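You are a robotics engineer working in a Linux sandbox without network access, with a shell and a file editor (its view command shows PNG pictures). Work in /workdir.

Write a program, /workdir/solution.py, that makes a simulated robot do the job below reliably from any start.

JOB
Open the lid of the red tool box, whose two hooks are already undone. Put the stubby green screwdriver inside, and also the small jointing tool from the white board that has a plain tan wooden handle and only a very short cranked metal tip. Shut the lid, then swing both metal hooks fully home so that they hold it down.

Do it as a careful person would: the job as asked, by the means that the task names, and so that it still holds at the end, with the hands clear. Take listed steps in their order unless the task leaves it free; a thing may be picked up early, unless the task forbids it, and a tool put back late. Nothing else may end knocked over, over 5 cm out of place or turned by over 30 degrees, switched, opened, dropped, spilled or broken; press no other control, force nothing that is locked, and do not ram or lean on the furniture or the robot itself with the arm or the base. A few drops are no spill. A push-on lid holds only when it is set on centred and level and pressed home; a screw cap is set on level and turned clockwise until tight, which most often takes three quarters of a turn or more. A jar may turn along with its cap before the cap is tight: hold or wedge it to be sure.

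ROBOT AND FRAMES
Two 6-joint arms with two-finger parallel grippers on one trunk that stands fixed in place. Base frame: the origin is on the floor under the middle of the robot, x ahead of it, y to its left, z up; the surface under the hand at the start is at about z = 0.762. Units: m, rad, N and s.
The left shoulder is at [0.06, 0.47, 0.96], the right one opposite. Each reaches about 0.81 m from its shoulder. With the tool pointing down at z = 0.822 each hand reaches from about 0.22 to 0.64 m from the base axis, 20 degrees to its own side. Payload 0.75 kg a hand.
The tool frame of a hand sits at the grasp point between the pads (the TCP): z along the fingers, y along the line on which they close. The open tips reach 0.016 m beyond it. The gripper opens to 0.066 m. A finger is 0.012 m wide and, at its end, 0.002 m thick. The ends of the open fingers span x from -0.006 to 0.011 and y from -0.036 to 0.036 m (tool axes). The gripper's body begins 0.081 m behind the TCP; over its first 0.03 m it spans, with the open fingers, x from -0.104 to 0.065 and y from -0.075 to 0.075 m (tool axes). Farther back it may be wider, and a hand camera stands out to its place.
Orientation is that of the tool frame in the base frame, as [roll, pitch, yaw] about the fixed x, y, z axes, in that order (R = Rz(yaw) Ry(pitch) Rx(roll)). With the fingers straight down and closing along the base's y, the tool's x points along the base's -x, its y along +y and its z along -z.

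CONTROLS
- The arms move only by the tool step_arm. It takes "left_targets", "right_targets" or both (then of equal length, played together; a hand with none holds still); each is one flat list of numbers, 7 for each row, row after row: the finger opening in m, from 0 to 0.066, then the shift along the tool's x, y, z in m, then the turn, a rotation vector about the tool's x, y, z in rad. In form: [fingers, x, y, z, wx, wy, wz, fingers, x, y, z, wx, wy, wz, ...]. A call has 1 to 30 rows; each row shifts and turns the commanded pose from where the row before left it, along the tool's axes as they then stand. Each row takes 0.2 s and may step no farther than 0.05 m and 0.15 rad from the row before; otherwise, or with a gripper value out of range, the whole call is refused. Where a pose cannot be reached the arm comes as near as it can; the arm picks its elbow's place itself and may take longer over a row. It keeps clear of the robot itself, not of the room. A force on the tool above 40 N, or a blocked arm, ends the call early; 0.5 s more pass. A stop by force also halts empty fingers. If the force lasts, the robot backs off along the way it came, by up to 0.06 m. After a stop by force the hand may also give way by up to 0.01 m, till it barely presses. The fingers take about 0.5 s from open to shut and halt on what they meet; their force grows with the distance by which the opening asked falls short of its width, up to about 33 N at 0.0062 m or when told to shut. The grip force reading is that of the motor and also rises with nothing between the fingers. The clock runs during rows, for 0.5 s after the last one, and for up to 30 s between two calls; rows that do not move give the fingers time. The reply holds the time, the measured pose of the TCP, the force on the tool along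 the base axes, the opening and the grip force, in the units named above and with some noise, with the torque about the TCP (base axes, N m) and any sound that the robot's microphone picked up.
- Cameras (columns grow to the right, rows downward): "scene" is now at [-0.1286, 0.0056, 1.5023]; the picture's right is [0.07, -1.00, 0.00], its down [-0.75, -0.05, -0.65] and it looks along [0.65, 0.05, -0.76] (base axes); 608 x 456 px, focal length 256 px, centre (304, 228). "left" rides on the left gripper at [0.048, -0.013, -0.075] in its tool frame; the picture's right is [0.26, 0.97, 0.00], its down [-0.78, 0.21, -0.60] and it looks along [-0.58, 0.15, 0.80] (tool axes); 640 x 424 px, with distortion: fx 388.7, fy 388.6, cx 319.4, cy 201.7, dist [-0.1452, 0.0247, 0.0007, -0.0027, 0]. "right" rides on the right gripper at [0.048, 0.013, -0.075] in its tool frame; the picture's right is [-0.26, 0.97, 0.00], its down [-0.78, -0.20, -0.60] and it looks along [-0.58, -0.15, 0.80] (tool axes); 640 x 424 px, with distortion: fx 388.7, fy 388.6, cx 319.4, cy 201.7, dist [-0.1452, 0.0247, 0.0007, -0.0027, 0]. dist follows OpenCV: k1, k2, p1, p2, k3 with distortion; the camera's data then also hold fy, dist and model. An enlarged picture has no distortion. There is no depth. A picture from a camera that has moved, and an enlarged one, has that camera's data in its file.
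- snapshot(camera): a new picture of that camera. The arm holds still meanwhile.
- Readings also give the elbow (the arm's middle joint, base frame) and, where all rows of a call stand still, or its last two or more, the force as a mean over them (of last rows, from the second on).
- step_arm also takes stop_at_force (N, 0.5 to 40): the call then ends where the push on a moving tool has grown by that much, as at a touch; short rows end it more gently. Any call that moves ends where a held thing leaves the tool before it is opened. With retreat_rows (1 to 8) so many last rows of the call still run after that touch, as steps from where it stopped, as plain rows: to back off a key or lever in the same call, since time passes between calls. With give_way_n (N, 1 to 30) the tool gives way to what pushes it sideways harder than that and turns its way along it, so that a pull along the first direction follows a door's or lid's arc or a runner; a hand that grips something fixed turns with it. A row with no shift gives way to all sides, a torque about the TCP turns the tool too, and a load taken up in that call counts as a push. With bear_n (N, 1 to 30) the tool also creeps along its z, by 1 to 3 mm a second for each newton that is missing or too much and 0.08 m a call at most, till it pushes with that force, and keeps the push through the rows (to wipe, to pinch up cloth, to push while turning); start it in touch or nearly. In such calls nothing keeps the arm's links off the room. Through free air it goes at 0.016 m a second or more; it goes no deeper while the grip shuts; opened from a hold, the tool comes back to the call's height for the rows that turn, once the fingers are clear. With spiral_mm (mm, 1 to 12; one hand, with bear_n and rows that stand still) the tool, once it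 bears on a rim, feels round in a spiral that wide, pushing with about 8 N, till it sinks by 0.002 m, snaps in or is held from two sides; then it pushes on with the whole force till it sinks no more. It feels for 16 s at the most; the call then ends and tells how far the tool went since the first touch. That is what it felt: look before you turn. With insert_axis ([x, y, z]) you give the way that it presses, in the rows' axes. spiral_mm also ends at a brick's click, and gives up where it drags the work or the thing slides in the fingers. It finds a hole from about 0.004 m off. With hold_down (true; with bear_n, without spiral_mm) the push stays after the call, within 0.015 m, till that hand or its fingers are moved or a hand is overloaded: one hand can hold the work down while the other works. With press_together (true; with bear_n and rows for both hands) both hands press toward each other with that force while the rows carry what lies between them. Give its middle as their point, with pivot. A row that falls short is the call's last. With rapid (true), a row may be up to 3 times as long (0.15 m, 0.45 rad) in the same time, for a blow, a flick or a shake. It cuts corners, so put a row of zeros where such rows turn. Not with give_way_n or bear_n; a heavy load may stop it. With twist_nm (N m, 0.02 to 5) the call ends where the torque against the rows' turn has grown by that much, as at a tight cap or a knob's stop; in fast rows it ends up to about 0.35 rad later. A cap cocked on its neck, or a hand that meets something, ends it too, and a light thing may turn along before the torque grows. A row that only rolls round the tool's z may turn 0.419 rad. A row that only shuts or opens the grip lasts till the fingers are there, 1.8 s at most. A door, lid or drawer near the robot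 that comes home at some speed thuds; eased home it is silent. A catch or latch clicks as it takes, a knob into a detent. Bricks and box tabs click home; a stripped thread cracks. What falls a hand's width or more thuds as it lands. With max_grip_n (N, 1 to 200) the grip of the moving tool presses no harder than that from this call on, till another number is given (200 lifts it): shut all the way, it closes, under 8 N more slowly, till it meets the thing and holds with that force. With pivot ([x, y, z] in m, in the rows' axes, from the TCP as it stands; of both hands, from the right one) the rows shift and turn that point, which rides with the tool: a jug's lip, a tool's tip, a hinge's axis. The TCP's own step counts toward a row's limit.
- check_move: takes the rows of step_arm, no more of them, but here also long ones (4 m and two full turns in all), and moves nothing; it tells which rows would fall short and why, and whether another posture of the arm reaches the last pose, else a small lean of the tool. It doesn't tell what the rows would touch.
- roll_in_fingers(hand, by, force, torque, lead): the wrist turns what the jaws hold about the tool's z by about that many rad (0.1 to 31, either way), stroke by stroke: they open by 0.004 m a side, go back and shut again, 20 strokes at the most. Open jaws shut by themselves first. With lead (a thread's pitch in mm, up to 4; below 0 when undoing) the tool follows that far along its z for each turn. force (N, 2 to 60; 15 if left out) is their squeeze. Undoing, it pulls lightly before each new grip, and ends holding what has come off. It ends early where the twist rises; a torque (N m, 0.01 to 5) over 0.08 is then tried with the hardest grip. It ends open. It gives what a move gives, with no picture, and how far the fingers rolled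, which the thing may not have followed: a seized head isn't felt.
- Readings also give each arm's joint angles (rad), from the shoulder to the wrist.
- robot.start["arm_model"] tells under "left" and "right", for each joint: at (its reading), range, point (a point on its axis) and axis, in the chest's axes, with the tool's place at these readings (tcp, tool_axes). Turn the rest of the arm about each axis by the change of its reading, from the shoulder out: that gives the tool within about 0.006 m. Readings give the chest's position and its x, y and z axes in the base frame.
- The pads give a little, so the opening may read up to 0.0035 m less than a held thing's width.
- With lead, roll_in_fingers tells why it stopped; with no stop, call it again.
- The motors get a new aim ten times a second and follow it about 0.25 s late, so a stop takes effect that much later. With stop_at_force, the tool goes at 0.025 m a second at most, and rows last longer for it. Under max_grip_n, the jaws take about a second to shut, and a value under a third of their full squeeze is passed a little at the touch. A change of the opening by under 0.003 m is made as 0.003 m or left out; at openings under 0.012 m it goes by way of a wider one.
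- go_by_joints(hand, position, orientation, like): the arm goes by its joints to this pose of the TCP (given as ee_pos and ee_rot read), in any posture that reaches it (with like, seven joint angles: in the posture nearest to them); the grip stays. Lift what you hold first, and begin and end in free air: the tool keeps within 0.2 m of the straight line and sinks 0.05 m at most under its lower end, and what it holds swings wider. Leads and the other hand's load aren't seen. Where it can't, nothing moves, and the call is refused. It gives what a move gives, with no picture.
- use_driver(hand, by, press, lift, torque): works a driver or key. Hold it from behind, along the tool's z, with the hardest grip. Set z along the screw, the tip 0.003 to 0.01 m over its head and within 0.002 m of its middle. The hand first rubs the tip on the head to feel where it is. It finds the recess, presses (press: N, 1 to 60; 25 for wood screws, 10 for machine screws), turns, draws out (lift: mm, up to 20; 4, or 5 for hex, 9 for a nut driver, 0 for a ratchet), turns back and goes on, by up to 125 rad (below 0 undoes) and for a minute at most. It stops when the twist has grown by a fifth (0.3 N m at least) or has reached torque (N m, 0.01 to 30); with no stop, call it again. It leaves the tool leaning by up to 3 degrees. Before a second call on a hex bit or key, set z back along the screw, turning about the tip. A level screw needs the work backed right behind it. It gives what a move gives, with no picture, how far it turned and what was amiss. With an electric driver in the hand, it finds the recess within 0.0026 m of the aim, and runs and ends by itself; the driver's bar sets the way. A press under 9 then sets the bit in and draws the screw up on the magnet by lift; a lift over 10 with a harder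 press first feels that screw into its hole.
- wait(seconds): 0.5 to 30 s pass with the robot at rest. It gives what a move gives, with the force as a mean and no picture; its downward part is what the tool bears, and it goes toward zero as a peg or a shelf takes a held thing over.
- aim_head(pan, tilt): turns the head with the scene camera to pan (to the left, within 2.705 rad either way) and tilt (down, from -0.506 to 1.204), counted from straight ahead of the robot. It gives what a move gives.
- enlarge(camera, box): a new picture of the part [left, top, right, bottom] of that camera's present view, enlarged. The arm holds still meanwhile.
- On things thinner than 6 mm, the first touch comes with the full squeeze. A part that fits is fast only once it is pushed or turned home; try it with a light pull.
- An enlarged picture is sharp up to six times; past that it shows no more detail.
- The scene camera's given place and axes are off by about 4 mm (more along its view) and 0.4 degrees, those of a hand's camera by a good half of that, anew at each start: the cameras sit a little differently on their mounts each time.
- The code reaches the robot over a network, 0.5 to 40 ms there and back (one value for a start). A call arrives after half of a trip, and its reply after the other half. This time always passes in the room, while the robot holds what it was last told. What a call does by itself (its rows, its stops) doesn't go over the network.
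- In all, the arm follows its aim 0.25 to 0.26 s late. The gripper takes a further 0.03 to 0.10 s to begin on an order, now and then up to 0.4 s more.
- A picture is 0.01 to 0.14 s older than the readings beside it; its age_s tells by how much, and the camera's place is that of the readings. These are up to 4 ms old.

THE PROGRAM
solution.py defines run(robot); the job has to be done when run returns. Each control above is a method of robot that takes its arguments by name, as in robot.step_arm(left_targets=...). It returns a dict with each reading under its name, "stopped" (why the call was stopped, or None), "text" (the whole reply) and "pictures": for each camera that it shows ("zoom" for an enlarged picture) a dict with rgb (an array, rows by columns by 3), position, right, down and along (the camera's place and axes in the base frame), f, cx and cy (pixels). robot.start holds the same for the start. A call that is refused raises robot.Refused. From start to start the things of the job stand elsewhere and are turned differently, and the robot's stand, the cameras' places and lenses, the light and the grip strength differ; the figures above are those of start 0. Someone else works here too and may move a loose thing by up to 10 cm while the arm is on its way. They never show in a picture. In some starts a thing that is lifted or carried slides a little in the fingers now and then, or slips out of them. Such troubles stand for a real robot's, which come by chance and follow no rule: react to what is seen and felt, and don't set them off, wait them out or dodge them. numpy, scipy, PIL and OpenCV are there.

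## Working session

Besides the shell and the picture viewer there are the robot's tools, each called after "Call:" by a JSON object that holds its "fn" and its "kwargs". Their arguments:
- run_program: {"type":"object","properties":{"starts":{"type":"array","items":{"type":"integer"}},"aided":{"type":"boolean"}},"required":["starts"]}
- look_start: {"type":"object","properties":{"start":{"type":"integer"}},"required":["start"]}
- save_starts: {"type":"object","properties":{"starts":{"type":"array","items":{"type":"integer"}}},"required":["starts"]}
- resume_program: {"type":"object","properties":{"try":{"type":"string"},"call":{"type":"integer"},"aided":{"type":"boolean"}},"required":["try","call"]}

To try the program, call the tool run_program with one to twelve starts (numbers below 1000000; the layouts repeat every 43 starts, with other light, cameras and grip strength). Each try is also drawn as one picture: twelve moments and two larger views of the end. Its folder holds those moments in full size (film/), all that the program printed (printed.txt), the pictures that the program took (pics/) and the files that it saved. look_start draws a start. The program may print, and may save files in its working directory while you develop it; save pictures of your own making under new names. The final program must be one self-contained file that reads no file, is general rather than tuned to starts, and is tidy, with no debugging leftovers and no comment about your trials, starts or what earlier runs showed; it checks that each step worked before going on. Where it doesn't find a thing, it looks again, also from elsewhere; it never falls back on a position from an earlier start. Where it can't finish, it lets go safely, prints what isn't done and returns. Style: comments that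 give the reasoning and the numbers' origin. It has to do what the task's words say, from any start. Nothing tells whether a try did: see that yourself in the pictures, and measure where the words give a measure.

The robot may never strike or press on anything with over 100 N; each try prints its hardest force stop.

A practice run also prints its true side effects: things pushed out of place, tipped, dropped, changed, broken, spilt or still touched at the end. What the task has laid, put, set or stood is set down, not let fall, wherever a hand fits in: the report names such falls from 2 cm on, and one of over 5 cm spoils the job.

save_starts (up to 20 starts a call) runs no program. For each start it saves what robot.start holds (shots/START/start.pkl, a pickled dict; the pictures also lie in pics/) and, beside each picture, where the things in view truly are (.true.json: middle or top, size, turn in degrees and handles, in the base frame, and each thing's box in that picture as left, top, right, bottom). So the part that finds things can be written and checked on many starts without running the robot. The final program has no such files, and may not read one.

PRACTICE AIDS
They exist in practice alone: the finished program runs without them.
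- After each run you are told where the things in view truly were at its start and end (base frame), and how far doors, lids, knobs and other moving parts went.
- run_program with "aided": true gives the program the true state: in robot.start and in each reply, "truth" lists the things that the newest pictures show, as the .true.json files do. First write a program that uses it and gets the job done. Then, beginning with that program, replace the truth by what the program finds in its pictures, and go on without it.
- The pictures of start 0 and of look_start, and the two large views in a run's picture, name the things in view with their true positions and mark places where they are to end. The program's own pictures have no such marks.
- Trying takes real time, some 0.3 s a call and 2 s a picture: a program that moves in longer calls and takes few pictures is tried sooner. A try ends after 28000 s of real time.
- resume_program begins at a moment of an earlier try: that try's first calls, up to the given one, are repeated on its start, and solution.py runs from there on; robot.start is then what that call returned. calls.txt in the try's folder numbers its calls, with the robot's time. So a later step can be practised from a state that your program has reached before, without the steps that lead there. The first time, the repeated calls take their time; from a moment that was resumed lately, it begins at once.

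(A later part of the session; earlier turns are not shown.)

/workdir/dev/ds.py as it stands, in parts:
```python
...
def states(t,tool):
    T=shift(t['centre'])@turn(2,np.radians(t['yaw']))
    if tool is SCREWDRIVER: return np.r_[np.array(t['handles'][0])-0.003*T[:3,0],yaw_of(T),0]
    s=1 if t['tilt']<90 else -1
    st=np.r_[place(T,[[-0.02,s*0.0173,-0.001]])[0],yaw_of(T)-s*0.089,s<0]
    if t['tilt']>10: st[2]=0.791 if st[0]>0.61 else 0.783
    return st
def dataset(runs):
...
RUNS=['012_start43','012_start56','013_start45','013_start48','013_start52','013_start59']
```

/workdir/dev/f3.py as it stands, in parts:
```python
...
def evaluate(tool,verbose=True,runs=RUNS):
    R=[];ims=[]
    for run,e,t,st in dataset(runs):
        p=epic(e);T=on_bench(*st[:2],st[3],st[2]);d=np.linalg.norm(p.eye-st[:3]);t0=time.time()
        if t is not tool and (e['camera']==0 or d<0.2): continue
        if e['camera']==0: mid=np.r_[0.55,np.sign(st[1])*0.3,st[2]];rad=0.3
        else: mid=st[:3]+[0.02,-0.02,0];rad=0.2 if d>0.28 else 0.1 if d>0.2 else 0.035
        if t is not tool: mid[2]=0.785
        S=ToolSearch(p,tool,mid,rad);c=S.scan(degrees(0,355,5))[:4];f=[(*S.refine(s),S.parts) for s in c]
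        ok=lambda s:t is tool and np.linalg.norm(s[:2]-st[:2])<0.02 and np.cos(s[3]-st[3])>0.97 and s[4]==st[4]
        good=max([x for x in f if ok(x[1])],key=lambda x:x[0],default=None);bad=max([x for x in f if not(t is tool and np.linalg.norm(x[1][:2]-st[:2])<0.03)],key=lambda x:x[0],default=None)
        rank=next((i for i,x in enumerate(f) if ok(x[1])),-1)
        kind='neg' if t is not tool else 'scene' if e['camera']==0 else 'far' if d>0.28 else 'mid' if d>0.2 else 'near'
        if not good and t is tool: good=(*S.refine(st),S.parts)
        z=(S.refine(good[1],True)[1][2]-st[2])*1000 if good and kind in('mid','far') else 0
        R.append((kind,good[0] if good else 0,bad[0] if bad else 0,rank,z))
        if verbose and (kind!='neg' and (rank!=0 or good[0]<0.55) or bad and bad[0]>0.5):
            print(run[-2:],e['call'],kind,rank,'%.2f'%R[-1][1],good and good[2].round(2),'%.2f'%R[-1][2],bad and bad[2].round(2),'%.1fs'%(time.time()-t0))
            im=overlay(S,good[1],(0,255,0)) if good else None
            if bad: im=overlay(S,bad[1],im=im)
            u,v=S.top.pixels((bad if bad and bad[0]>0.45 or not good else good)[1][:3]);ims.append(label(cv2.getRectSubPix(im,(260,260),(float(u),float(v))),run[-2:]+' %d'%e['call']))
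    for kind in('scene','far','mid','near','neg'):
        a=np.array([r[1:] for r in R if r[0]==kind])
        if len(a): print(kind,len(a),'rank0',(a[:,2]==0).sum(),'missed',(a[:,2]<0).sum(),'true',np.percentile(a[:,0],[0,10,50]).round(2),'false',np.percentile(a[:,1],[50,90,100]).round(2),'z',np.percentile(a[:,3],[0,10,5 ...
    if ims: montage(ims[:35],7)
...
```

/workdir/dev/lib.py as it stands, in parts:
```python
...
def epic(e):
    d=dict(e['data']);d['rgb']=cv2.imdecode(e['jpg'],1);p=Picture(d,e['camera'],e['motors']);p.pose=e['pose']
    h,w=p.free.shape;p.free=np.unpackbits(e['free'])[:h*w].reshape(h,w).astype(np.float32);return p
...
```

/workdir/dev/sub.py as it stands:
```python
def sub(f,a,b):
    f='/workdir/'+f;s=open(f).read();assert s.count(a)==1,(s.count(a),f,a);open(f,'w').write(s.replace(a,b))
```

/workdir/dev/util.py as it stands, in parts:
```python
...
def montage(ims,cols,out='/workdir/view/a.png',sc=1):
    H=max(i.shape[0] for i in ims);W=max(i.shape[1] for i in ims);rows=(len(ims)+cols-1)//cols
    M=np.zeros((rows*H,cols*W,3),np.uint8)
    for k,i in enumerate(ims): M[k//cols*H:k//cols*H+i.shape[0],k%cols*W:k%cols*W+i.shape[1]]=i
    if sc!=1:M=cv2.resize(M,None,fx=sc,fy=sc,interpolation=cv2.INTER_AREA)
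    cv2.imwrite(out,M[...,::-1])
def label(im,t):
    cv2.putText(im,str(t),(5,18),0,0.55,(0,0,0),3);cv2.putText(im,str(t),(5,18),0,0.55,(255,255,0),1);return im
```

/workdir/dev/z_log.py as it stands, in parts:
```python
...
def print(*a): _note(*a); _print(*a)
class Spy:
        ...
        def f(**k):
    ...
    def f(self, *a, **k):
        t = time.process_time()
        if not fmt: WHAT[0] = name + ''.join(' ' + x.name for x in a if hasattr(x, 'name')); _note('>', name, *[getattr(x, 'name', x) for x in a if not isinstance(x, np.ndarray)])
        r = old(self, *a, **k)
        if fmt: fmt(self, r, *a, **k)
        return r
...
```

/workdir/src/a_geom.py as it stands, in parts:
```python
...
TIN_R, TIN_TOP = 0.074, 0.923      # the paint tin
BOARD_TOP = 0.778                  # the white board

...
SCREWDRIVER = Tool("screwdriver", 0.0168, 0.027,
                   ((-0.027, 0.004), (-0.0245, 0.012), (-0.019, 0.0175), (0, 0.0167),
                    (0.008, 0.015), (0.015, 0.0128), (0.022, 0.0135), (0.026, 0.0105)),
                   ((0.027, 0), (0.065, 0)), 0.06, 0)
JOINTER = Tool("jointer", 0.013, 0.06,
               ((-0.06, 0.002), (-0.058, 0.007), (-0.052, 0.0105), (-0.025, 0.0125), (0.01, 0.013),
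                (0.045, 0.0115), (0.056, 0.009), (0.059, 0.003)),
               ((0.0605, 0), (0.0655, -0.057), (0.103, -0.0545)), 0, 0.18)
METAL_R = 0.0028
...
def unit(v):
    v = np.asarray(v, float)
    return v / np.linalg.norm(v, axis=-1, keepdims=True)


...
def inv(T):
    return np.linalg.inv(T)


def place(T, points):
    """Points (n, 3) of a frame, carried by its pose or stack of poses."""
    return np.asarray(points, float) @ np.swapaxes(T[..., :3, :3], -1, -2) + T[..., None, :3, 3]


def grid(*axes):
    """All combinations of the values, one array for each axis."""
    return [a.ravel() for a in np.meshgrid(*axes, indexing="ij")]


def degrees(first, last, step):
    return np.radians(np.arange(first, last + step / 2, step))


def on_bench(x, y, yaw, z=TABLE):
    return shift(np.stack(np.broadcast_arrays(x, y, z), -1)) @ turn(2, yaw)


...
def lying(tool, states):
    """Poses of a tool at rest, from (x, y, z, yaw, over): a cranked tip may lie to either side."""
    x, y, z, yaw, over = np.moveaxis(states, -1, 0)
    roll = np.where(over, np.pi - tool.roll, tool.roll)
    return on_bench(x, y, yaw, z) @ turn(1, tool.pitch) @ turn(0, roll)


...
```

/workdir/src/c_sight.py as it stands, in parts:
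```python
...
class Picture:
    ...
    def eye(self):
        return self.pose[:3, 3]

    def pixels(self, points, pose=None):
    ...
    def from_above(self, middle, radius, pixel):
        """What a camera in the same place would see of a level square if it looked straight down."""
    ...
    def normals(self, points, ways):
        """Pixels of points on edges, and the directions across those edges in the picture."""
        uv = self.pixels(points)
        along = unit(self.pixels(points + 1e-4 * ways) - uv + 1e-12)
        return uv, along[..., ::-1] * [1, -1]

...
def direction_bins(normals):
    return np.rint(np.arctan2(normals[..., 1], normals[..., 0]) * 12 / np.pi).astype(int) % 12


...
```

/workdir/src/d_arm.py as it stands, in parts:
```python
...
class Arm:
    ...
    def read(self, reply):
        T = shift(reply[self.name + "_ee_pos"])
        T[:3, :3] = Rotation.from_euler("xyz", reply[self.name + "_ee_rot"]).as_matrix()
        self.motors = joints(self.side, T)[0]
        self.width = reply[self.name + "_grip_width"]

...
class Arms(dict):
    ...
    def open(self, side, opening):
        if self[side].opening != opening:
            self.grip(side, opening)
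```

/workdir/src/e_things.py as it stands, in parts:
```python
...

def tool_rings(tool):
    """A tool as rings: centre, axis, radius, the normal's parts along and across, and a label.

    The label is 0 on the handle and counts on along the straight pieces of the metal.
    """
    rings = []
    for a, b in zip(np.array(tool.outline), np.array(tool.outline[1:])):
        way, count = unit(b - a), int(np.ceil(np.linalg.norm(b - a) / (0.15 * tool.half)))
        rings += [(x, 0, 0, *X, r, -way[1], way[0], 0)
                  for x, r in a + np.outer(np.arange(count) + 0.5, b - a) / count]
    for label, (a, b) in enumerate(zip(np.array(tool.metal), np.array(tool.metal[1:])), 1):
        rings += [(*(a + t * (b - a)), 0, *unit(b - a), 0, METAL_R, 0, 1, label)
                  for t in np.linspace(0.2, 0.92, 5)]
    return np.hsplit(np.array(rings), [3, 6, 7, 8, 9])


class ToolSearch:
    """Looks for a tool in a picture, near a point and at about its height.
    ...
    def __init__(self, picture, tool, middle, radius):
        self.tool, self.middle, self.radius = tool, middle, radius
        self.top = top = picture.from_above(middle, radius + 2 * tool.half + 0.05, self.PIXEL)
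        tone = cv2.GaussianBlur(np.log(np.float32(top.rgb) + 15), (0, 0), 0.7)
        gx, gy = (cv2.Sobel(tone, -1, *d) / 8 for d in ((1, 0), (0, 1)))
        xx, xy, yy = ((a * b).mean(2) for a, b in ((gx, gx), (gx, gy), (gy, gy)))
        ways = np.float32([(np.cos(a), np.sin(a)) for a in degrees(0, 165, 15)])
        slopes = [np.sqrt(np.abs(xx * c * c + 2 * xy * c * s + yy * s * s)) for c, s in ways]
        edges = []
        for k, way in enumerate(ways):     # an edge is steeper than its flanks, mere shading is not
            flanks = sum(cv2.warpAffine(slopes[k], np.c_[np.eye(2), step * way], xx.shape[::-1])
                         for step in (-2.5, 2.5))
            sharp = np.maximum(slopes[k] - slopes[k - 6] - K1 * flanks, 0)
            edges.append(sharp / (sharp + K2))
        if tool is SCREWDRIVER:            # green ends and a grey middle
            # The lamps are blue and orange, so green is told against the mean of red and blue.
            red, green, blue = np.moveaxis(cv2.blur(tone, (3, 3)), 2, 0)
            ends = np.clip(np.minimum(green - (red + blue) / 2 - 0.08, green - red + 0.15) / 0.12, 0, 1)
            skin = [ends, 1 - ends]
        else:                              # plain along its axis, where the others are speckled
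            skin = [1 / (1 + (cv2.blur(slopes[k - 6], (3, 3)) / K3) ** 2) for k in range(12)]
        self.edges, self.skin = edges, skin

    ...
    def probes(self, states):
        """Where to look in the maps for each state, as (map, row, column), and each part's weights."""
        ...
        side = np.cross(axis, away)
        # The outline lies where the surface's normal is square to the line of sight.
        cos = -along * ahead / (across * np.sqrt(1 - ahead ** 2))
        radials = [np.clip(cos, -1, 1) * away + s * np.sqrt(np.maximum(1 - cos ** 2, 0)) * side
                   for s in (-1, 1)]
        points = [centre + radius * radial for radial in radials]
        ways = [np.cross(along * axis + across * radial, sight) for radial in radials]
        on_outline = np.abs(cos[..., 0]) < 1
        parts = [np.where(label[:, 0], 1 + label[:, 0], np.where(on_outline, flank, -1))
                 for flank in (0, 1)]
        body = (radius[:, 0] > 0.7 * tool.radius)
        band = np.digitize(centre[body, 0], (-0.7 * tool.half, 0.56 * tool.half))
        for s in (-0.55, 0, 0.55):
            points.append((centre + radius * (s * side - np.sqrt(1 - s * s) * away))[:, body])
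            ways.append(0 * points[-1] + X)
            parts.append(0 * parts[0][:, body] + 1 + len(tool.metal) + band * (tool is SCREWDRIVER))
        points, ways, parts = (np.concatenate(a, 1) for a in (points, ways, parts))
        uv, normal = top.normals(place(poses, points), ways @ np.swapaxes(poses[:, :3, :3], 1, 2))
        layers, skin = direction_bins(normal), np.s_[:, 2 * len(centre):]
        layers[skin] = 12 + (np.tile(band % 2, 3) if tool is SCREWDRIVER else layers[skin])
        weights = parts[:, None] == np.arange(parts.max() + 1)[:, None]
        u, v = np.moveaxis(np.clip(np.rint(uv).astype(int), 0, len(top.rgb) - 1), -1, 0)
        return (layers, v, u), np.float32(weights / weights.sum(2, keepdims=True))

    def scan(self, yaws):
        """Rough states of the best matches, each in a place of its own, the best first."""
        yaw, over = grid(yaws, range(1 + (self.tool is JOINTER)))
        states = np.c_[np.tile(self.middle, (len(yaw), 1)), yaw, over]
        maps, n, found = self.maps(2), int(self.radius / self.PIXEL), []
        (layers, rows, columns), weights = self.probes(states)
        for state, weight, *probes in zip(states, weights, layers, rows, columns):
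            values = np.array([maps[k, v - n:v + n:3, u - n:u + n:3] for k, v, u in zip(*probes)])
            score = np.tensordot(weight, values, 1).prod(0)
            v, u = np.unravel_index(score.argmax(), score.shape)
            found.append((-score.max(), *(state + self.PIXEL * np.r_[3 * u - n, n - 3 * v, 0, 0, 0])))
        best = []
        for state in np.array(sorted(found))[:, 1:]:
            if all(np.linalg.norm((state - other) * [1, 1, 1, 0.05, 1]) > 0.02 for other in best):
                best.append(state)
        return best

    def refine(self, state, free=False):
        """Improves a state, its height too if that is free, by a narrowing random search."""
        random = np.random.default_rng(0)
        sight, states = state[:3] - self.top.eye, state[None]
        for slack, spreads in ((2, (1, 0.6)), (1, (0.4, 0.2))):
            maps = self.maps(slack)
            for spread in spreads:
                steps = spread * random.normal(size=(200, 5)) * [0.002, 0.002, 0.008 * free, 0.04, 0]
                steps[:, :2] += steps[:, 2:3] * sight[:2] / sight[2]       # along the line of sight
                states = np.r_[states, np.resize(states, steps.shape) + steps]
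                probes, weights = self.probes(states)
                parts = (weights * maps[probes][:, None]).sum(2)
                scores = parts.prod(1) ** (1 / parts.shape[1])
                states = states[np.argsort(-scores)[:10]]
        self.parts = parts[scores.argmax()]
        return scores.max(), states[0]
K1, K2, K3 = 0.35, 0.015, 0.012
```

```bash
cd /workdir/dev && export OMP_NUM_THREADS=1 && cat > f5.py <<'E'
exec(open('ds.py').read())
groups={}
for run,e,t,st in dataset(RUNS):
    p=epic(e);d=np.linalg.norm(p.eye-st[:3])
    S=ToolSearch(p,t,st[:3],0.02);sc,s=S.refine(S.scan(st[3]+degrees(-10,10,5))[0])
    T=on_bench(*st[:2],st[3],st[2])
    if sc>0.55:groups.setdefault((run,t.name,*st[:2].round(2)),[]).append((e['call'],e['camera'],d,p.eye,s,st,((s-st)[:3]@T[:3,:3]*1000)[:2].round(1)))
for k,g in groups.items():
    if k[1]!=sys.argv[1]:continue
    out=[]
    for a,b in itertools.combinations(g,2):
        u,v=unit(a[4][:3]-a[3]),unit(b[4][:3]-b[3]);ang=np.degrees(np.arccos(u@v))
        if ang>25 and a[2]>0.2 and b[2]>0.2:
            t=np.linalg.lstsq(np.c_[u,-v],b[3]-a[3],rcond=None)[0];P,Q=a[3]+t[0]*u,b[3]+t[1]*v
            out.append('%s%d°:%+.0f(%.0f)'%('S' if not a[1] else 'H',ang,((P[2]+Q[2])/2-a[5][2])*1000,np.linalg.norm(P-Q)*1000))
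    print(k[0][-2:],k[2:],' '.join('%s'%x[6] for x in g),'|',*out)
E
python f5.py jointer | sed 's/np.float64//g'; python f5.py screwdriver| sed 's/np.float64//g'
```

```text
43 ((0.65), (-0.24)) [ 0.3 -4.5] [0.8 2.2] [-0.6 -0.2] [4.7 0.6] | S39°:+7(1) S46°:+4(0)
56 ((0.65), (-0.34)) [1.2 0.4] [-0.9  4.6] | S51°:+3(2)
45 ((0.65), (-0.24)) [-3.   7.8] [ 0.4 11.2] [-0.1  9.8] [-2.4 13.2] | S31°:+0(3)
45 ((0.67), (-0.34)) [0.3 4.9] [-4.4 11.2] [-6.3  9.2] [-4.6 12.5] [-5.6 12.1] | S47°:+7(0) S41°:+8(1)
45 ((0.68), (-0.31)) [-1.1 -8.2] [-4.9 -6.4] [-9.1 -8.1] [-6.8 -7.4] [-14.7  -5.7] | S53°:+3(1) S54°:+6(0)
45 ((0.67), (-0.32)) [ -0.3 -10.1] [-2.7 -5.7] [-6.4 -7.8] [-5.9 -3.1] | S29°:+6(3) S53°:+5(2) H30°:+7(1)
48 ((0.65), (-0.34)) [-1.2 -0.1] [-1.3  7.2] [-2.6  6.3] [-4.8  8.9] [-3.6  9.8] | S39°:+7(0) S47°:+6(0)
48 ((0.63), (-0.42)) [11.6 10. ] [-1.4  7.7] [0.1 7.7] [0.7 9.1] [1.4 8.9] | S42°:+9(5) S38°:+11(1) H30°:+0(1)
48 ((0.58), (-0.21)) [ 8.  15.8] [0.6 7.5] [3.  6.5] [2.6 9.5] | S54°:+9(2) S47°:+10(2)
48 ((0.54), (-0.21)) [0.4 8.7] [3.7 9. ] [ 3.9 10.7] [ 3.5 10.4] | H32°:-0(3)
52 ((0.65), (-0.34)) [-3.1  2.2] [5.1 6.1] [10.6  6.5] [9.6 6.2] | S61°:+5(6)
52 ((0.66), (-0.44)) [-9.9  3.1] [-1.2  3.9] [0.9 3.5] | S39°:+3(8) S49°:+7(7) H26°:+4(0)
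52 ((0.69), (-0.26)) [ 2.1 21.1] [2.5 1.6] |
59 ((0.65), (-0.39)) [-2.7 10.6] [-3.2  8.4] [-8.1  9.8] | H30°:+3(1)
59 ((0.64), (-0.48)) [6.9 7.9] [-3.7  8.4] [-0.4  6.7] [-0.9  6.5] | S46°:+5(6)
59 ((0.63), (-0.49)) [7.4 6.6] [-2.3  3.5] [-4.3  4.2] [-1.3  6.6] [-0.2  7.3] | S44°:+8(6) S50°:+9(5)
59 ((0.63), (-0.52)) [7.2 5.6] [-9.1  6.5] [-5.7  7.5] [-2.2  7.3] [-1.8  7.5] | S60°:+7(11) S69°:+5(9)
43 ((0.38), (0.44)) [12.3  2.4] [9.4 2.7] [9.9 1.6] [10.1  1.7] | S53°:-2(2)
56 ((0.38), (0.34)) [7.3 6.1] [7.6 3.5] [5.1 2.8] [4.7 2.9] | S48°:+2(1)
56 ((0.4), (0.35)) [6.8 1.5] [6.6 3.1] [4.7 3.1] [4.  2.7] | S51°:-1(1)
56 ((0.4), (0.21)) [10.2  0.3] |
45 ((0.38), (0.44)) [ 7.8 -2.1] [ 5.6 -2.3] [ 2.9 -3.6] [ 4.2 -5. ] [ 5.2 -5.6] | S34°:-1(2) S41°:-3(4)
45 ((0.55), (0.62)) [ 6.7 -0.1] [-0.3 -4.1] [ 1.5 -4.4] [ 0.6 -4.3] [ 1.3 -4.7] | S59°:-1(8) S64°:+2(6)
45 ((0.38), (0.79)) [ 10.2 -10.3] [10.  -9.7] [ 8.3 -8.3] [ 9.  -8.3] |
45 ((0.29), (0.68)) [ 3.3 -3.1] [ 2.2 -4.1] [ 1.2 -5.8] [ 2.1 -6. ] |
48 ((0.38), (0.34)) [ 9.8 -1.4] [ 7.  -1.2] [7.8 0.7] [8.8 1.9] [7.9 2.9] | S58°:-2(2) S57°:-2(0)
48 ((0.56), (0.5)) [ 8.3 -1.6] [ 3.9 -2.9] [6.7 0.4] [6.6 0.4] | H31°:+7(2)
48 ((0.38), (0.62)) [11.4  4.9] [13.2 -0.2] [ 9.1 -1.3] [ 6.8 -0. ] [ 6.7 -1. ] | S51°:-0(5) S45°:-4(5)
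52 ((0.38), (0.34)) [ 8.5 -0.7] [ 9.8 -1.9] [ 8.8 -2.3] [ 8.9 -2.1] [10.2 -2.7] | S40°:+2(0)
52 ((0.56), (0.5)) [7.9 2. ] [ 3.7 -0. ] [ 3.1 -1.6] [4.3 0.7] [3.4 1.1] | S43°:+4(3) S39°:+4(4)
52 ((0.44), (0.67)) [3.5 0.9] [ 3.4 -1.6] [5.3 0.5] [4.7 1. ] |
52 ((0.33), (0.59)) [10.7 -0.3] [10.6 -1.1] [10.7 -2.5] [10.2 -3.9] [11.3 -4.9] | S28°:-1(1) S34°:-1(2)
59 ((0.38), (0.29)) [7.8 0.4] [6.9 1.3] [ 8.  -0.7] [8.  1.2] [8.2 1.3] | S62°:+1(0) H49°:+2(1)
59 ((0.49), (0.37)) [9.9 2.8] [10.1  3.9] [11.   1.6] [11.6  1.5] |
59 ((0.37), (0.53)) [7.  0.7] [9.9 0.7] [8.7 2.6] [9.8 2.6] [10.4  2.9] | S66°:+1(3) S38°:-1(2) H28°:+4(0)
59 ((0.4), (0.58)) [6.  0.3] [7.7 1.4] [8.8 0.8] [7.3 0.3] [8.7 0.2] | S38°:-2(1) S50°:-2(2)
```

```bash
cd /workdir/dev && export OMP_NUM_THREADS=1 && python - <<'E'
from sub import sub
sub('src/a_geom.py','BOARD_TOP = 0.778 ','BOARD_TOP = 0.78  ')
sub('src/a_geom.py','''((-0.06, 0.002), (-0.058, 0.007), (-0.052, 0.0105)''','''((-0.059, 0.002), (-0.058, 0.007), (-0.052, 0.0105)''')
sub('src/a_geom.py','''(0.0655, -0.057), (0.103, -0.0545)), 0, 0.18)''','''(0.0655, -0.056), (0.103, -0.0545)), 0, 0.19)''')
sub('src/a_geom.py','''(0, 0.0167),
                    (0.008, 0.015), (0.015, 0.0128)''','''(0, 0.017),
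                    (0.008, 0.0155), (0.015, 0.0132)''')
sub('dev/ds.py','''-0.003*T[:3,0]''','''+0.005*T[:3,0]''')
sub('dev/ds.py','''s*0.0173,-0.001''','''s*0.024,0.001''')
sub('dev/ds.py','''0.791 if''','''0.793 if''')
sub('src/e_things.py','''            skin = [1 / (1 + (cv2.blur(slopes[k - 6], (3, 3)) / K3) ** 2) for k in range(12)]
''','''            soft = [cv2.blur(slope, (5, 5)) for slope in slopes]
            skin = [(1 - K4 + K4 * soft[k] / (soft[k] + K5)) / (1 + (soft[k - 6] / K3) ** 2) for k in range(12)]
''')
sub('src/e_things.py','''body = (radius[:, 0] > 0.7 * tool.radius)''','''body = (radius[:, 0] > 0.7 * tool.radius) & (np.abs(centre[:, 0]) < 0.045)''')
sub('src/e_things.py','''K1, K2, K3 = 0.35, 0.015, 0.012''','''K1, K2, K3, K4, K5 = 0.35, 0.015, 0.012, 0, 0.01''')
E
cat > f6.py <<'E'
exec(open('f3.py').read().split("if __name__")[0])
for a in sys.argv[1:]:
    K1,K2,K3,K4,K5=eval(a);print(a);evaluate(JOINTER,False)
E
(python f6.py .35,.015,.012,0,.01 .35,.015,.012,1,.01 .35,.03,.012,1,.01 .35,.008,.012,1,.01 > /tmp/j.txt 2>&1 & python f6.py .2,.015,.012,1,.01 .5,.015,.012,1,.01 .35,.015,.008,1,.005 .35,.015,.018,1,.02 > /tmp/s.txt 2>&1; wait); cat /tmp/j.txt /tmp/s.txt
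```

```text
.35,.015,.012,0,.01
scene 17 rank0 13 missed 2 true [0.33 0.5  0.67] false [0.51 0.55 0.57] z [0. 0. 0. 0. 0.]
far 17 rank0 16 missed 0 true [0.55 0.58 0.7 ] false [0.51 0.55 0.57] z [-37. -29. -10.  -3.  -2.]
mid 16 rank0 15 missed 0 true [0.54 0.58 0.71] false [0.21 0.52 0.58] z [-26. -14.  -6.  -1.   0.]
near 30 rank0 28 missed 2 true [0.45 0.53 0.64] false [0.43 0.47 0.54] z [0. 0. 0. 0. 0.]
neg 33 rank0 0 missed 33 true [0. 0. 0.] false [0.45 0.48 0.61] z [0. 0. 0. 0. 0.]
.35,.015,.012,1,.01
scene 17 rank0 14 missed 2 true [0.3  0.45 0.63] false [0.47 0.49 0.51] z [0. 0. 0. 0. 0.]
far 17 rank0 16 missed 0 true [0.52 0.55 0.65] false [0.48 0.5  0.53] z [-33. -28.  -7.  -1.   0.]
mid 16 rank0 15 missed 0 true [0.51 0.54 0.67] false [0.18 0.49 0.5 ] z [-20. -13.  -6.   0.  21.]
near 30 rank0 28 missed 0 true [0.43 0.49 0.6 ] false [0.   0.41 0.45] z [0. 0. 0. 0. 0.]
neg 33 rank0 0 missed 33 true [0. 0. 0.] false [0.42 0.46 0.57] z [0. 0. 0. 0. 0.]
.35,.03,.012,1,.01
scene 17 rank0 15 missed 2 true [0.24 0.39 0.57] false [0.41 0.44 0.45] z [0. 0. 0. 0. 0.]
far 17 rank0 17 missed 0 true [0.47 0.49 0.58] false [0.43 0.47 0.5 ] z [-34. -27.  -9.  -1.   0.]
mid 16 rank0 16 missed 0 true [0.44 0.51 0.6 ] false [0.38 0.44 0.47] z [-24. -13.  -5.   4.  21.]
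near 30 rank0 28 missed 0 true [0.4  0.46 0.54] false [0.   0.39 0.43] z [0. 0. 0. 0. 0.]
neg 33 rank0 0 missed 33 true [0. 0. 0.] false [0.37 0.42 0.49] z [0. 0. 0. 0. 0.]
.35,.008,.012,1,.01
scene 17 rank0 14 missed 2 true [0.34 0.49 0.67] false [0.51 0.52 0.56] z [0. 0. 0. 0. 0.]
far 17 rank0 16 missed 0 true [0.55 0.58 0.69] false [0.51 0.54 0.56] z [-35. -29. -10.  -4.   0.]
mid 16 rank0 15 missed 0 true [0.53 0.58 0.71] false [0.42 0.52 0.54] z [-24. -14.  -7.  -2.   0.]
near 30 rank0 28 missed 2 true [0.45 0.53 0.65] false [0.   0.45 0.48] z [0. 0. 0. 0. 0.]
neg 33 rank0 0 missed 33 true [0. 0. 0.] false [0.46 0.5  0.63] z [0. 0. 0. 0. 0.]
.2,.015,.012,1,.01
scene 17 rank0 15 missed 2 true [0.35 0.5  0.69] false [0.53 0.55 0.57] z [0. 0. 0. 0. 0.]
far 17 rank0 16 missed 0 true [0.55 0.6  0.7 ] false [0.53 0.57 0.59] z [-33. -30. -12.  -3.  -2.]
mid 16 rank0 14 missed 0 true [0.54 0.59 0.7 ] false [0.42 0.54 0.55] z [-25. -17.  -8.   0.   0.]
near 30 rank0 28 missed 2 true [0.44 0.54 0.64] false [0.   0.45 0.48] z [0. 0. 0. 0. 0.]
neg 33 rank0 0 missed 33 true [0. 0. 0.] false [0.46 0.52 0.63] z [0. 0. 0. 0. 0.]
.5,.015,.012,1,.01
scene 17 rank0 14 missed 2 true [0.24 0.4  0.58] false [0.41 0.43 0.46] z [0. 0. 0. 0. 0.]
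far 17 rank0 17 missed 0 true [0.48 0.49 0.6 ] false [0.43 0.47 0.52] z [-32. -23.  -6.   3.  14.]
mid 16 rank0 16 missed 0 true [0.48 0.51 0.62] false [0.34 0.44 0.47] z [-20. -14.  -3.   8.   9.]
near 30 rank0 28 missed 0 true [0.41 0.47 0.56] false [0.   0.37 0.44] z [0. 0. 0. 0. 0.]
neg 33 rank0 0 missed 33 true [0. 0. 0.] false [0.37 0.43 0.5 ] z [0. 0. 0. 0. 0.]
.35,.015,.008,1,.005
scene 17 rank0 15 missed 2 true [0.29 0.44 0.6 ] false [0.45 0.48 0.49] z [0. 0. 0. 0. 0.]
far 17 rank0 16 missed 0 true [0.51 0.53 0.63] false [0.45 0.48 0.5 ] z [-26. -24. -13.  -2.  -1.]
mid 16 rank0 15 missed 0 true [0.5  0.53 0.65] false [0.38 0.47 0.51] z [-23. -14.  -8.   0.   0.]
near 30 rank0 28 missed 2 true [0.42 0.49 0.59] false [0.   0.41 0.45] z [0. 0. 0. 0. 0.]
neg 33 rank0 0 missed 33 true [0. 0. 0.] false [0.41 0.45 0.56] z [0. 0. 0. 0. 0.]
.35,.015,.018,1,.02
scene 17 rank0 14 missed 2 true [0.3  0.46 0.64] false [0.49 0.51 0.52] z [0. 0. 0. 0. 0.]
far 17 rank0 16 missed 0 true [0.52 0.55 0.64] false [0.49 0.52 0.55] z [-32. -30.  -9.  -2.   0.]
mid 16 rank0 14 missed 0 true [0.5  0.54 0.67] false [0.43 0.49 0.51] z [-17. -14.  -8.  -2.   0.]
near 30 rank0 28 missed 0 true [0.43 0.49 0.6 ] false [0.   0.42 0.45] z [0. 0. 0. 0. 0.]
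neg 33 rank0 0 missed 33 true [0. 0. 0.] false [0.43 0.48 0.56] z [0. 0. 0. 0. 0.]
```

```bash
cd /workdir/dev && export OMP_NUM_THREADS=1 && python - <<'E'
from sub import sub
sub('src/e_things.py','''        rings += [(x, 0, 0, *X, r, -way[1], way[0], 0)
''','''        rings += [(x, 0, 0, *X, r, -way[1], way[0], K6 * (x < -0.85 * tool.half))
''')
sub('src/e_things.py','''np.array(tool.metal[1:])), 1):
        rings += [(*(a + t * (b - a)), 0, *unit(b - a), 0, METAL_R, 0, 1, label)
                  for t in np.linspace(0.2, 0.92, 5)]
''','''np.array(tool.metal[1:])), 1 + K6):
        rings += [(*(a + t * (b - a)), 0, *unit(b - a), 0, METAL_R, 0, 1, label)
                  for t in np.linspace(0.2, 0.92, 5)]
    rings += [(*(a + t * (b - a)), 0, *unit(b - a), 0, METAL_R, 0, 1, label + 1)
              for t in (1.2, 1.35, 1.5)]
''')
sub('src/e_things.py','''        parts = [np.where(label[:, 0], 1 + label[:, 0], np.where(on_outline, flank, -1))
                 for flank in (0, 1)]
''','''        parts = [np.where(on_outline | (label[:, 0] > 0), np.where(label[:, 0], 1 + label[:, 0], flank), -1)
                 for flank in (0, 1)]
''')
sub('src/e_things.py','''+ 1 + len(tool.metal) + band''','''+ 2 + label.max() + band''')
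sub('src/e_things.py','''            score = np.tensordot(weight, values, 1).prod(0)
''','''            score = self.combine(np.tensordot(weight, values, 1))
''')
sub('src/e_things.py','''                scores = parts.prod(1) ** (1 / parts.shape[1])
''','''                scores = self.combine(parts.T)
''')
sub('src/e_things.py','''    def scan(self, yaws):''','''    def combine(self, parts):
        k = 1 + len(self.tool.metal) + K6
        parts[k] = 1 - K7 * parts[k]
        return (np.maximum(parts, 0.01) ** K8).mean(0) ** (1 / K8)

    def scan(self, yaws):''')
sub('src/e_things.py','''K1, K2, K3, K4, K5 = 0.35, 0.015, 0.012, 0, 0.01''','''K1, K2, K3, K4, K5, K6, K7, K8 = 0.45, 0.015, 0.012, 1, 0.01, 1, 1, -1''')
sub('dev/f6.py','K1,K2,K3,K4,K5=','K1,K2,K3,K4,K5,K6,K7,K8=')
sub('dev/f3.py','''        R.append((kind,''','''        if good and S.top.free[S.probes(good[1][None])[0][1:]].mean()<0.93 and kind!='near': kind='part'
        R.append((kind,''')
sub('dev/f3.py',"""'near','neg'):""","""'part','near','neg'):""")
sub('dev/f3.py',"""        z=(S.refine(good[1],True)[1][2]-st[2])*1000 if good and kind in('mid','far') else 0""","""        z=0""")
sub('dev/f3.py',""",'z',np.percentile(a[:,3],[0,10,50,90,100]).round(0))""",""")""")
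E
(python f6.py .45,.015,.012,1,.01,0,0,.01 .45,.015,.012,1,.01,1,0,.01 .45,.015,.012,1,.01,1,1,.01 > /tmp/j.txt 2>&1 & python f6.py .45,.015,.012,1,.01,0,1,.01 .45,.015,.012,1,.01,1,1,-2 .45,.015,.012,1,.01,0,1,-2 > /tmp/s.txt 2>&1; wait); cat /tmp/j.txt /tmp/s.txt
```

```text
.45,.015,.012,1,.01,0,0,.01
scene 17 rank0 14 missed 2 true [0.33 0.47 0.65] false [0.5  0.52 0.53]
far 12 rank0 12 missed 0 true [0.57 0.62 0.69] false [0.51 0.57 0.6 ]
mid 8 rank0 8 missed 0 true [0.52 0.65 0.73] false [0.45 0.5  0.5 ]
part 13 rank0 13 missed 0 true [0.55 0.56 0.65] false [0.5  0.53 0.54]
near 30 rank0 28 missed 0 true [0.48 0.53 0.63] false [0.   0.47 0.51]
neg 33 rank0 0 missed 33 true [0. 0. 0.] false [0.45 0.5  0.58]
.45,.015,.012,1,.01,1,0,.01
scene 17 rank0 14 missed 2 true [0.35 0.48 0.65] false [0.5  0.53 0.54]
far 13 rank0 13 missed 0 true [0.58 0.59 0.67] false [0.51 0.54 0.54]
mid 8 rank0 8 missed 0 true [0.58 0.66 0.71] false [0.44 0.5  0.5 ]
part 12 rank0 12 missed 0 true [0.55 0.56 0.62] false [0.51 0.54 0.54]
near 30 rank0 26 missed 0 true [0.47 0.51 0.58] false [0.   0.41 0.44]
neg 33 rank0 0 missed 33 true [0. 0. 0.] false [0.43 0.47 0.57]
.45,.015,.012,1,.01,1,1,.01
scene 17 rank0 14 missed 2 true [0.33 0.46 0.64] false [0.46 0.5  0.55]
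far 12 rank0 12 missed 0 true [0.58 0.61 0.66] false [0.47 0.51 0.52]
mid 8 rank0 8 missed 0 true [0.5  0.62 0.71] false [0.   0.47 0.48]
part 13 rank0 13 missed 0 true [0.53 0.53 0.6 ] false [0.47 0.5  0.52]
near 30 rank0 26 missed 0 true [0.45 0.5  0.57] false [0.   0.34 0.4 ]
neg 33 rank0 0 missed 33 true [0. 0. 0.] false [0.41 0.44 0.54]
.45,.015,.012,1,.01,0,1,.01
scene 17 rank0 14 missed 2 true [0.32 0.47 0.66] false [0.47 0.51 0.52]
far 13 rank0 13 missed 0 true [0.56 0.63 0.68] false [0.48 0.51 0.55]
mid 8 rank0 8 missed 0 true [0.5  0.64 0.72] false [0.   0.45 0.47]
part 12 rank0 10 missed 0 true [0.52 0.52 0.62] false [0.47 0.5  0.51]
near 30 rank0 28 missed 0 true [0.45 0.51 0.62] false [0.   0.42 0.47]
neg 33 rank0 0 missed 33 true [0. 0. 0.] false [0.43 0.48 0.58]
.45,.015,.012,1,.01,1,1,-2
scene 17 rank0 14 missed 2 true [0.26 0.35 0.61] false [0.39 0.46 0.49]
far 12 rank0 12 missed 0 true [0.53 0.56 0.63] false [0.41 0.45 0.46]
mid 8 rank0 8 missed 0 true [0.47 0.58 0.67] false [0.34 0.41 0.43]
part 13 rank0 13 missed 0 true [0.48 0.48 0.53] false [0.42 0.44 0.45]
near 30 rank0 26 missed 0 true [0.41 0.45 0.51] false [0.   0.37 0.38]
neg 33 rank0 0 missed 33 true [0. 0. 0.] false [0.36 0.39 0.46]
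.45,.015,.012,1,.01,0,1,-2
scene 17 rank0 14 missed 2 true [0.25 0.37 0.63] false [0.41 0.45 0.46]
far 13 rank0 13 missed 0 true [0.51 0.58 0.65] false [0.42 0.5  0.54]
mid 8 rank0 8 missed 0 true [0.46 0.6  0.69] false [0.34 0.44 0.46]
part 12 rank0 10 missed 0 true [0.47 0.47 0.58] false [0.41 0.47 0.49]
near 30 rank0 28 missed 0 true [0.4  0.46 0.59] false [0.   0.4  0.44]
neg 33 rank0 0 missed 33 true [0. 0. 0.] false [0.38 0.41 0.49]
```

```bash
cd /workdir && export OMP_NUM_THREADS=1 && python - <<'E'
s=open('src/e_things.py').read()
s=s[:s.index('def tool_rings')]+'''# The parts of a tool's likeness.  There are two flanks, up to three bands of skin and up to two
# pieces of metal.  BEYOND is where the metal would go on if it were a longer tool's.
BEYOND, BUTT, FLANK, SKIN, METAL = 0, 1, 2, 4, 7


def tool_rings(tool):
    """A tool as rings: centre, axis, radius, the normal's share along and across, and the part."""
    rings = []
    for a, b in zip(np.array(tool.outline), np.array(tool.outline[1:])):
        way, count = unit(b - a), int(np.ceil(np.linalg.norm(b - a) / (0.15 * tool.half)))
        rings += [(x, 0, 0, *X, r, -way[1], way[0], BUTT if x < -0.85 * tool.half else FLANK)
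                  for x, r in a + np.outer(np.arange(count) + 0.5, b - a) / count]
    pieces = list(enumerate(zip(np.array(tool.metal), np.array(tool.metal[1:])), METAL))
    for part, (a, b) in pieces + [(BEYOND, pieces[-1][1])]:
        rings += [(*(a + t * (b - a)), 0, *unit(b - a), 0, METAL_R, 0, 1, part)
                  for t in ((1.2, 1.35, 1.5) if part == BEYOND else np.linspace(0.2, 0.92, 5))]
    return np.hsplit(np.array(rings), [3, 6, 7, 8, 9])


def likeness(parts):
    """One score, 0 to 1, from those of the parts (first axis).  The weakest count most."""
    parts[BEYOND] = 1 - parts[BEYOND]
    return (np.maximum(parts, 0.01) ** -2).mean(0) ** -0.5


class ToolSearch:
    """Looks for a tool in a picture, within a radius of a point and at that point's height.

    The picture is redrawn as from above, a millimetre to the pixel.  Slopes are those of the
    brightness's logarithm, so that they are alike in light and in shade.
    """
    PIXEL = 0.001

    def __init__(self, picture, tool, middle, radius):
        self.tool, self.middle, self.radius = tool, middle, radius
        self.top = picture.from_above(middle, radius + 2 * tool.half + 0.06, self.PIXEL)
        tone = cv2.GaussianBlur(np.log(np.float32(self.top.rgb) + 15), (0, 0), 0.7)
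        gx, gy = (cv2.Sobel(tone, -1, *d) / 8 for d in ((1, 0), (0, 1)))
        xx, xy, yy = ((a * b).mean(2) for a, b in ((gx, gx), (gx, gy), (gy, gy)))
        ways = np.float32([(np.cos(a), np.sin(a)) for a in degrees(0, 165, 15)])
        slopes = [np.sqrt(np.abs(xx * c * c + 2 * xy * c * s + yy * s * s)) for c, s in ways]
        edges = []
        for k, way in enumerate(ways):     # an edge is steeper than what lies beside it
            beside = sum(cv2.warpAffine(slopes[k], np.c_[np.eye(2), step * way], xx.shape[::-1])
                         for step in (-2.5, 2.5))
            sharp = np.maximum(slopes[k] - slopes[k - 6] - 0.45 * beside, 0)
            edges.append(sharp / (sharp + 0.015))
        if tool is SCREWDRIVER:
            # Green ends and a grey middle.  The lamps are blue and orange, so green is told
            # against the mean of red and blue.
            red, green, blue = np.moveaxis(cv2.blur(tone, (3, 3)), 2, 0)
            tint = np.minimum(green - (red + blue) / 2 - 0.08, green - red + 0.15)
            skin = [np.clip(tint / 0.12, 0, 1), np.clip(1 - tint / 0.12, 0, 1)]
        else:
            # Shaded across, as it is round, and plain along, where the others are speckled.
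            soft = [cv2.blur(slope, (5, 5)) for slope in slopes]
            skin = [soft[k] / (soft[k] + 0.01) / (1 + (soft[k - 6] / 0.012) ** 2) for k in range(12)]
        # What speaks for the tool at each pixel, with edges allowed to lie 1 or 2 pixels off.
        # What isn't in sight counts about as much as a chance match.
        self.maps = {}
        for slack in (1, 2):
            disc = cv2.getStructuringElement(cv2.MORPH_ELLIPSE, (2 * slack + 1,) * 2)
            maps = [cv2.blur(cv2.dilate(edge, disc), (3, 3)) for edge in edges] + skin
            self.maps[slack] = np.where(self.top.free > 0.99, maps, np.float32(0.3))

    def probes(self, states):
        """Where each state is looked up, as (map, row, column), and each part's weights."""
        tool, top, poses = self.tool, self.top, lying(self.tool, states)
        centre, axis, radius, along, across, part = tool_rings(tool)
        sight = unit(centre - place(inv(poses), [top.eye]))
        ahead = (sight * axis).sum(-1, keepdims=True)
        away = unit(sight - ahead * axis)
        side = np.cross(axis, away)
        # The outline lies where the surface's normal is square to the line of sight.
        cos = np.clip(-along * ahead / (across * np.sqrt(1 - ahead ** 2)), -1, 1)
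        radials = [cos * away + s * np.sqrt(1 - cos ** 2) * side for s in (-1, 1)]
        points = [centre + radius * radial for radial in radials]
        ways = [np.cross(along * axis + across * radial, sight) for radial in radials]
        parts = [part[:, 0], part[:, 0] + (part[:, 0] == FLANK)]
        body = (radius[:, 0] > 0.7 * tool.radius) & (np.abs(centre[:, 0]) < 0.045)
        band = np.digitize(centre[body, 0], (-0.019, 0.015)) * (tool is SCREWDRIVER)
        for s in (-0.55, 0, 0.55):
            points.append((centre + radius * (s * side - np.sqrt(1 - s * s) * away))[:, body])
            ways.append(0 * points[-1] + X)
            parts.append(SKIN + band)
        uv, normal = top.normals(place(poses, np.hstack(points)),
                                 np.hstack(ways) @ np.swapaxes(poses[:, :3, :3], 1, 2))
        layers, skin = direction_bins(normal), np.s_[:, 2 * len(centre):]
        layers[skin] = 12 + (np.tile(band % 2, 3) if tool is SCREWDRIVER else layers[skin])
        u, v = np.moveaxis(np.clip(np.rint(uv).astype(int), 0, len(top.rgb) - 1), -1, 0)
        weights = np.hstack(parts) == np.unique(np.hstack(parts))[:, None]
        return (layers, v, u), np.float32(weights / weights.sum(1, keepdims=True))

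    def matches(self, yaws, overs, count=1):
        """The best few matches as (score, state), the best first.  Tries every third pixel."""
        yaw, over = grid(yaws, overs)
        states = np.c_[np.tile(self.middle, (len(yaw), 1)), yaw, over]
        probes, weights = self.probes(states)
        n, found = int(self.radius / self.PIXEL), []
        for state, *own in zip(states, *probes):
            values = [self.maps[2][k, v - n:v + n:3, u - n:u + n:3] for k, v, u in zip(*own)]
            scores = likeness(np.tensordot(weights, values, 1))
            v, u = np.unravel_index(scores.argmax(), scores.shape)
            found.append((scores.max(), state + self.PIXEL * np.r_[3 * u - n, n - 3 * v, 0, 0, 0]))
        best = []
        for _, state in best_first(found):
            if all(np.linalg.norm((state - other) * [1, 1, 1, 0.05, 1]) > 0.02 for other in best):
                best.append(state)
        return best_first(self.refine(state) for state in best[:count])

    def refine(self, state):
        """Improves a match by a random search that narrows in rounds."""
        random = np.random.default_rng(0)
        states = state[None]
        for slack, spread in ((2, 1), (2, 0.6), (1, 0.4), (1, 0.2)):
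            steps = spread * random.normal(size=(150, 5)) * [0.002, 0.002, 0, 0.04, 0]
            states = np.r_[states, np.resize(states, steps.shape) + steps]
            probes, weights = self.probes(states)
            scores = likeness(weights @ self.maps[slack][probes].T)
            states = states[np.argsort(-scores)[:10]]
        return scores.max(), states[0]


def best_first(options):
    return sorted(options, key=lambda option: -option[0])
'''
open('src/e_things.py','w').write(s)
E
cat > dev/f3.py <<'E'
exec(open('ds.py').read())
def overlay(S,st,col=(255,0,0),im=None):
    (l,v,u),w=S.probes(st[None]);im=S.top.rgb.copy() if im is None else im
    for a,b,k in zip(u[0],v[0],l[0]):
        if k<12:im[b:b+2,a:a+2]=col
    return im
def parts(S,st):
    pr,w=S.probes(st[None]);return (w@S.maps[1][pr].T)[:,0].round(2)
def evaluate(tool,verbose=True,runs=RUNS):
    R=[];ims=[]
    for run,e,t,st in dataset(runs):
        p=epic(e);T=on_bench(*st[:2],st[3],st[2]);d=np.linalg.norm(p.eye-st[:3]);t0=time.time()
        if t is not tool and (e['camera']==0 or d<0.2): continue
        if e['camera']==0: mid=np.r_[0.55,np.sign(st[1])*0.3,st[2]];rad=0.3
        else: mid=st[:3]+[0.02,-0.02,0];rad=0.2 if d>0.28 else 0.1 if d>0.2 else 0.035
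        if t is not tool: mid[2]=0.785
        S=ToolSearch(p,tool,mid,rad);f=S.matches(degrees(0,355,5),range(1+(tool is JOINTER)),4)
        ok=lambda s:t is tool and np.linalg.norm(s[:2]-st[:2])<0.02 and np.cos(s[3]-st[3])>0.97 and s[4]==st[4]
        good=max([x for x in f if ok(x[1])],key=lambda x:x[0],default=None);bad=max([x for x in f if not(t is tool and np.linalg.norm(x[1][:2]-st[:2])<0.03)],key=lambda x:x[0],default=None)
        rank=next((i for i,x in enumerate(f) if ok(x[1])),-1)
        kind='neg' if t is not tool else 'scene' if e['camera']==0 else 'far' if d>0.28 else 'mid' if d>0.2 else 'near'
        if not good and t is tool: good=S.refine(st)
        if good and S.top.free[S.probes(good[1][None])[0][1:]].mean()<0.93 and kind!='near': kind='part'
        R.append((kind,good[0] if good else 0,bad[0] if bad else 0,rank))
        if verbose and (kind!='neg' and (rank!=0 or good[0]<0.5) or bad and bad[0]>0.47):
            print(run[-2:],e['call'],kind,rank,'%.2f'%R[-1][1],good and parts(S,good[1]),'%.2f'%R[-1][2],bad and parts(S,bad[1]),'%.1fs'%(time.time()-t0))
            im=overlay(S,good[1],(0,255,0)) if good else None
            if bad: im=overlay(S,bad[1],im=im)
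            u,v=S.top.pixels((bad if bad and bad[0]>0.45 or not good else good)[1][:3]);ims.append(label(cv2.getRectSubPix(im,(260,260),(float(u),float(v))),run[-2:]+' %d'%e['call']))
    for kind in('scene','far','mid','part','near','neg'):
        a=np.array([r[1:] for r in R if r[0]==kind])
        if len(a): print(kind,len(a),'rank0',(a[:,2]==0).sum(),'missed',(a[:,2]<0).sum(),'true',np.percentile(a[:,0],[0,10,50]).round(2),'false',np.percentile(a[:,1],[50,90,100]).round(2))
    if ims: montage(ims[:35],7,out='/workdir/view/%s.png'%tool.name[0])
if __name__=='__main__': evaluate(JOINTER if sys.argv[1]=='j' else SCREWDRIVER)
E
cd dev; (python f3.py j > /tmp/j.txt 2>&1 & python f3.py s > /tmp/s.txt 2>&1; wait); cat /tmp/j.txt /tmp/s.txt
```

```text
43 85 near 0 0.47 [0.01 0.3  0.56 0.48 0.4  0.58 0.55] 0.00 None 0.2s
45 22 near 0 0.50 [0.02 0.3  0.58 0.58 0.48 0.57 0.58] 0.37 [0.3  0.48 0.34 0.55 0.32 0.3  0.3 ] 0.1s
45 24 near 0 0.45 [0.   0.3  0.45 0.52 0.37 0.52 0.54] 0.00 None 0.2s
45 46 near 0 0.50 [0.01 0.3  0.6  0.58 0.43 0.64 0.65] 0.00 None 0.2s
45 69 near 0 0.49 [0.3  0.8  0.73 0.52 0.42 0.47 0.32] 0.00 None 0.1s
45 88 near 0 0.45 [0.2  0.3  0.77 0.56 0.54 0.67 0.3 ] 0.00 None 0.2s
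45 90 near 2 0.42 [0.3  0.3  0.62 0.54 0.45 0.52 0.3 ] 0.00 None 0.2s
48 24 near 0 0.48 [0.01 0.3  0.5  0.6  0.39 0.64 0.56] 0.00 None 0.2s
48 67 near 0 0.50 [0.03 0.4  0.75 0.58 0.5  0.36 0.47] 0.00 None 0.2s
48 69 near 2 0.38 [0.   0.3  0.39 0.53 0.31 0.37 0.36] 0.00 None 0.2s
48 84 scene -1 0.26 [0.08 0.17 0.21 0.31 0.26 0.31 0.43] 0.41 [0.07 0.74 0.58 0.5  0.33 0.24 0.4 ] 1.4s
52 18 part 0 0.48 [0.3  0.48 0.58 0.65 0.55 0.52 0.3 ] 0.00 None 0.6s
52 24 near 0 0.48 [0.02 0.3  0.57 0.52 0.41 0.61 0.67] 0.00 None 0.1s
52 38 scene 0 0.63 [0.05 0.93 0.8  0.53 0.54 0.61 0.48] 0.48 [0.   0.67 0.73 0.42 0.35 0.42 0.42] 1.2s
52 45 near 0 0.45 [0.3  0.82 0.55 0.6  0.57 0.3  0.3 ] 0.36 [0.11 0.2  0.43 0.38 0.45 0.48 0.38] 0.1s
52 47 near 1 0.43 [0.3  0.86 0.5  0.61 0.41 0.3  0.3 ] 0.38 [0.11 0.51 0.31 0.27 0.31 0.45 0.53] 0.1s
52 60 scene 2 0.40 [0.02 0.39 0.3  0.31 0.38 0.67 0.5 ] 0.35 [0.01 0.34 0.25 0.25 0.48 0.4  0.38] 1.1s
52 64 mid 1 0.47 [0.03 0.45 0.5  0.5  0.46 0.43 0.35] 0.00 None 0.2s
59 16 scene -1 0.26 [0.03 0.66 0.47 0.19 0.26 0.17 0.24] 0.37 [0.24 0.71 0.41 0.51 0.32 0.22 0.37] 1.6s
59 25 near 0 0.47 [0.01 0.3  0.52 0.57 0.37 0.6  0.59] 0.00 None 0.2s
59 40 part 0 0.49 [0.3  0.59 0.53 0.64 0.5  0.58 0.3 ] 0.41 [0.3  0.46 0.5  0.48 0.36 0.35 0.3 ] 0.7s
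59 42 part 0 0.48 [0.3  0.58 0.69 0.72 0.51 0.41 0.3 ] 0.44 [0.3  0.73 0.73 0.49 0.3  0.46 0.3 ] 0.3s
scene 17 rank0 14 missed 2 true [0.26 0.35 0.61] false [0.38 0.45 0.48]
far 12 rank0 12 missed 0 true [0.52 0.56 0.63] false [0.41 0.45 0.46]
mid 8 rank0 7 missed 0 true [0.47 0.58 0.67] false [0.35 0.4  0.42]
part 13 rank0 13 missed 0 true [0.48 0.49 0.53] false [0.41 0.44 0.45]
near 30 rank0 27 missed 0 true [0.38 0.45 0.51] false [0.   0.37 0.38]
neg 33 rank0 0 missed 33 true [0. 0. 0.] false [0.36 0.39 0.46]
45 114 scene -1 0.72 [0.42 0.9  0.61 0.7  0.91 0.98 0.83 0.58] 0.33 [0.15 0.3  0.35 0.3  0.3  0.3  0.3  0.32] 0.7s
45 136 part -1 0.32 [0.3 0.3 0.3 0.3 0.3 0.3 0.3 0.3] 0.33 [0.16 0.3  0.36 0.3  0.3  0.3  0.3  0.32] 0.7s
45 158 part -1 0.32 [0.06 0.3  0.3  0.3  0.3  0.3  0.3  0.3 ] 0.32 [0.19 0.3  0.3  0.35 0.3  0.3  0.3  0.3 ] 0.8s
48 116 scene -1 0.25 [0.02 0.54 0.51 0.45 0.98 0.91 0.72 0.09] 0.40 [0.38 0.27 0.33 0.39 0.6  0.54 0.35 0.53] 0.8s
48 139 scene 0 0.46 [0.16 0.57 0.28 0.32 0.43 0.87 1.   0.5 ] 0.43 [0.08 0.33 0.49 0.41 0.74 0.63 0.25 0.57] 0.7s
52 111 part -1 0.33 [0.07 0.3  0.3  0.3  0.3  0.3  0.3  0.36] 0.37 [0.42 0.41 0.29 0.61 0.38 0.79 0.21 0.49] 0.8s
52 132 part 0 0.45 [0.26 0.3  0.47 0.59 0.3  0.49 1.   0.59] 0.39 [0.3  0.47 0.39 0.3  0.67 0.55 0.3  0.3 ] 0.7s
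59 112 scene -1 0.02 [0.07 0.13 0.23 0.08 0.   1.   0.   0.13] 0.33 [0.3  0.38 0.36 0.31 0.3  0.3  0.3  0.3 ] 0.8s
scene 15 rank0 12 missed 3 true [0.02 0.33 0.73] false [0.3  0.39 0.43]
far 14 rank0 14 missed 0 true [0.75 0.8  0.84] false [0.   0.36 0.38]
mid 18 rank0 18 missed 0 true [0.74 0.77 0.86] false [0.   0.   0.34]
part 5 rank0 2 missed 3 true [0.32 0.32 0.33] false [0.33 0.38 0.39]
near 36 rank0 36 missed 0 true [0.6  0.65 0.83] false [0. 0. 0.]
neg 33 rank0 0 missed 33 true [0. 0. 0.] false [0.36 0.4  0.42]
```

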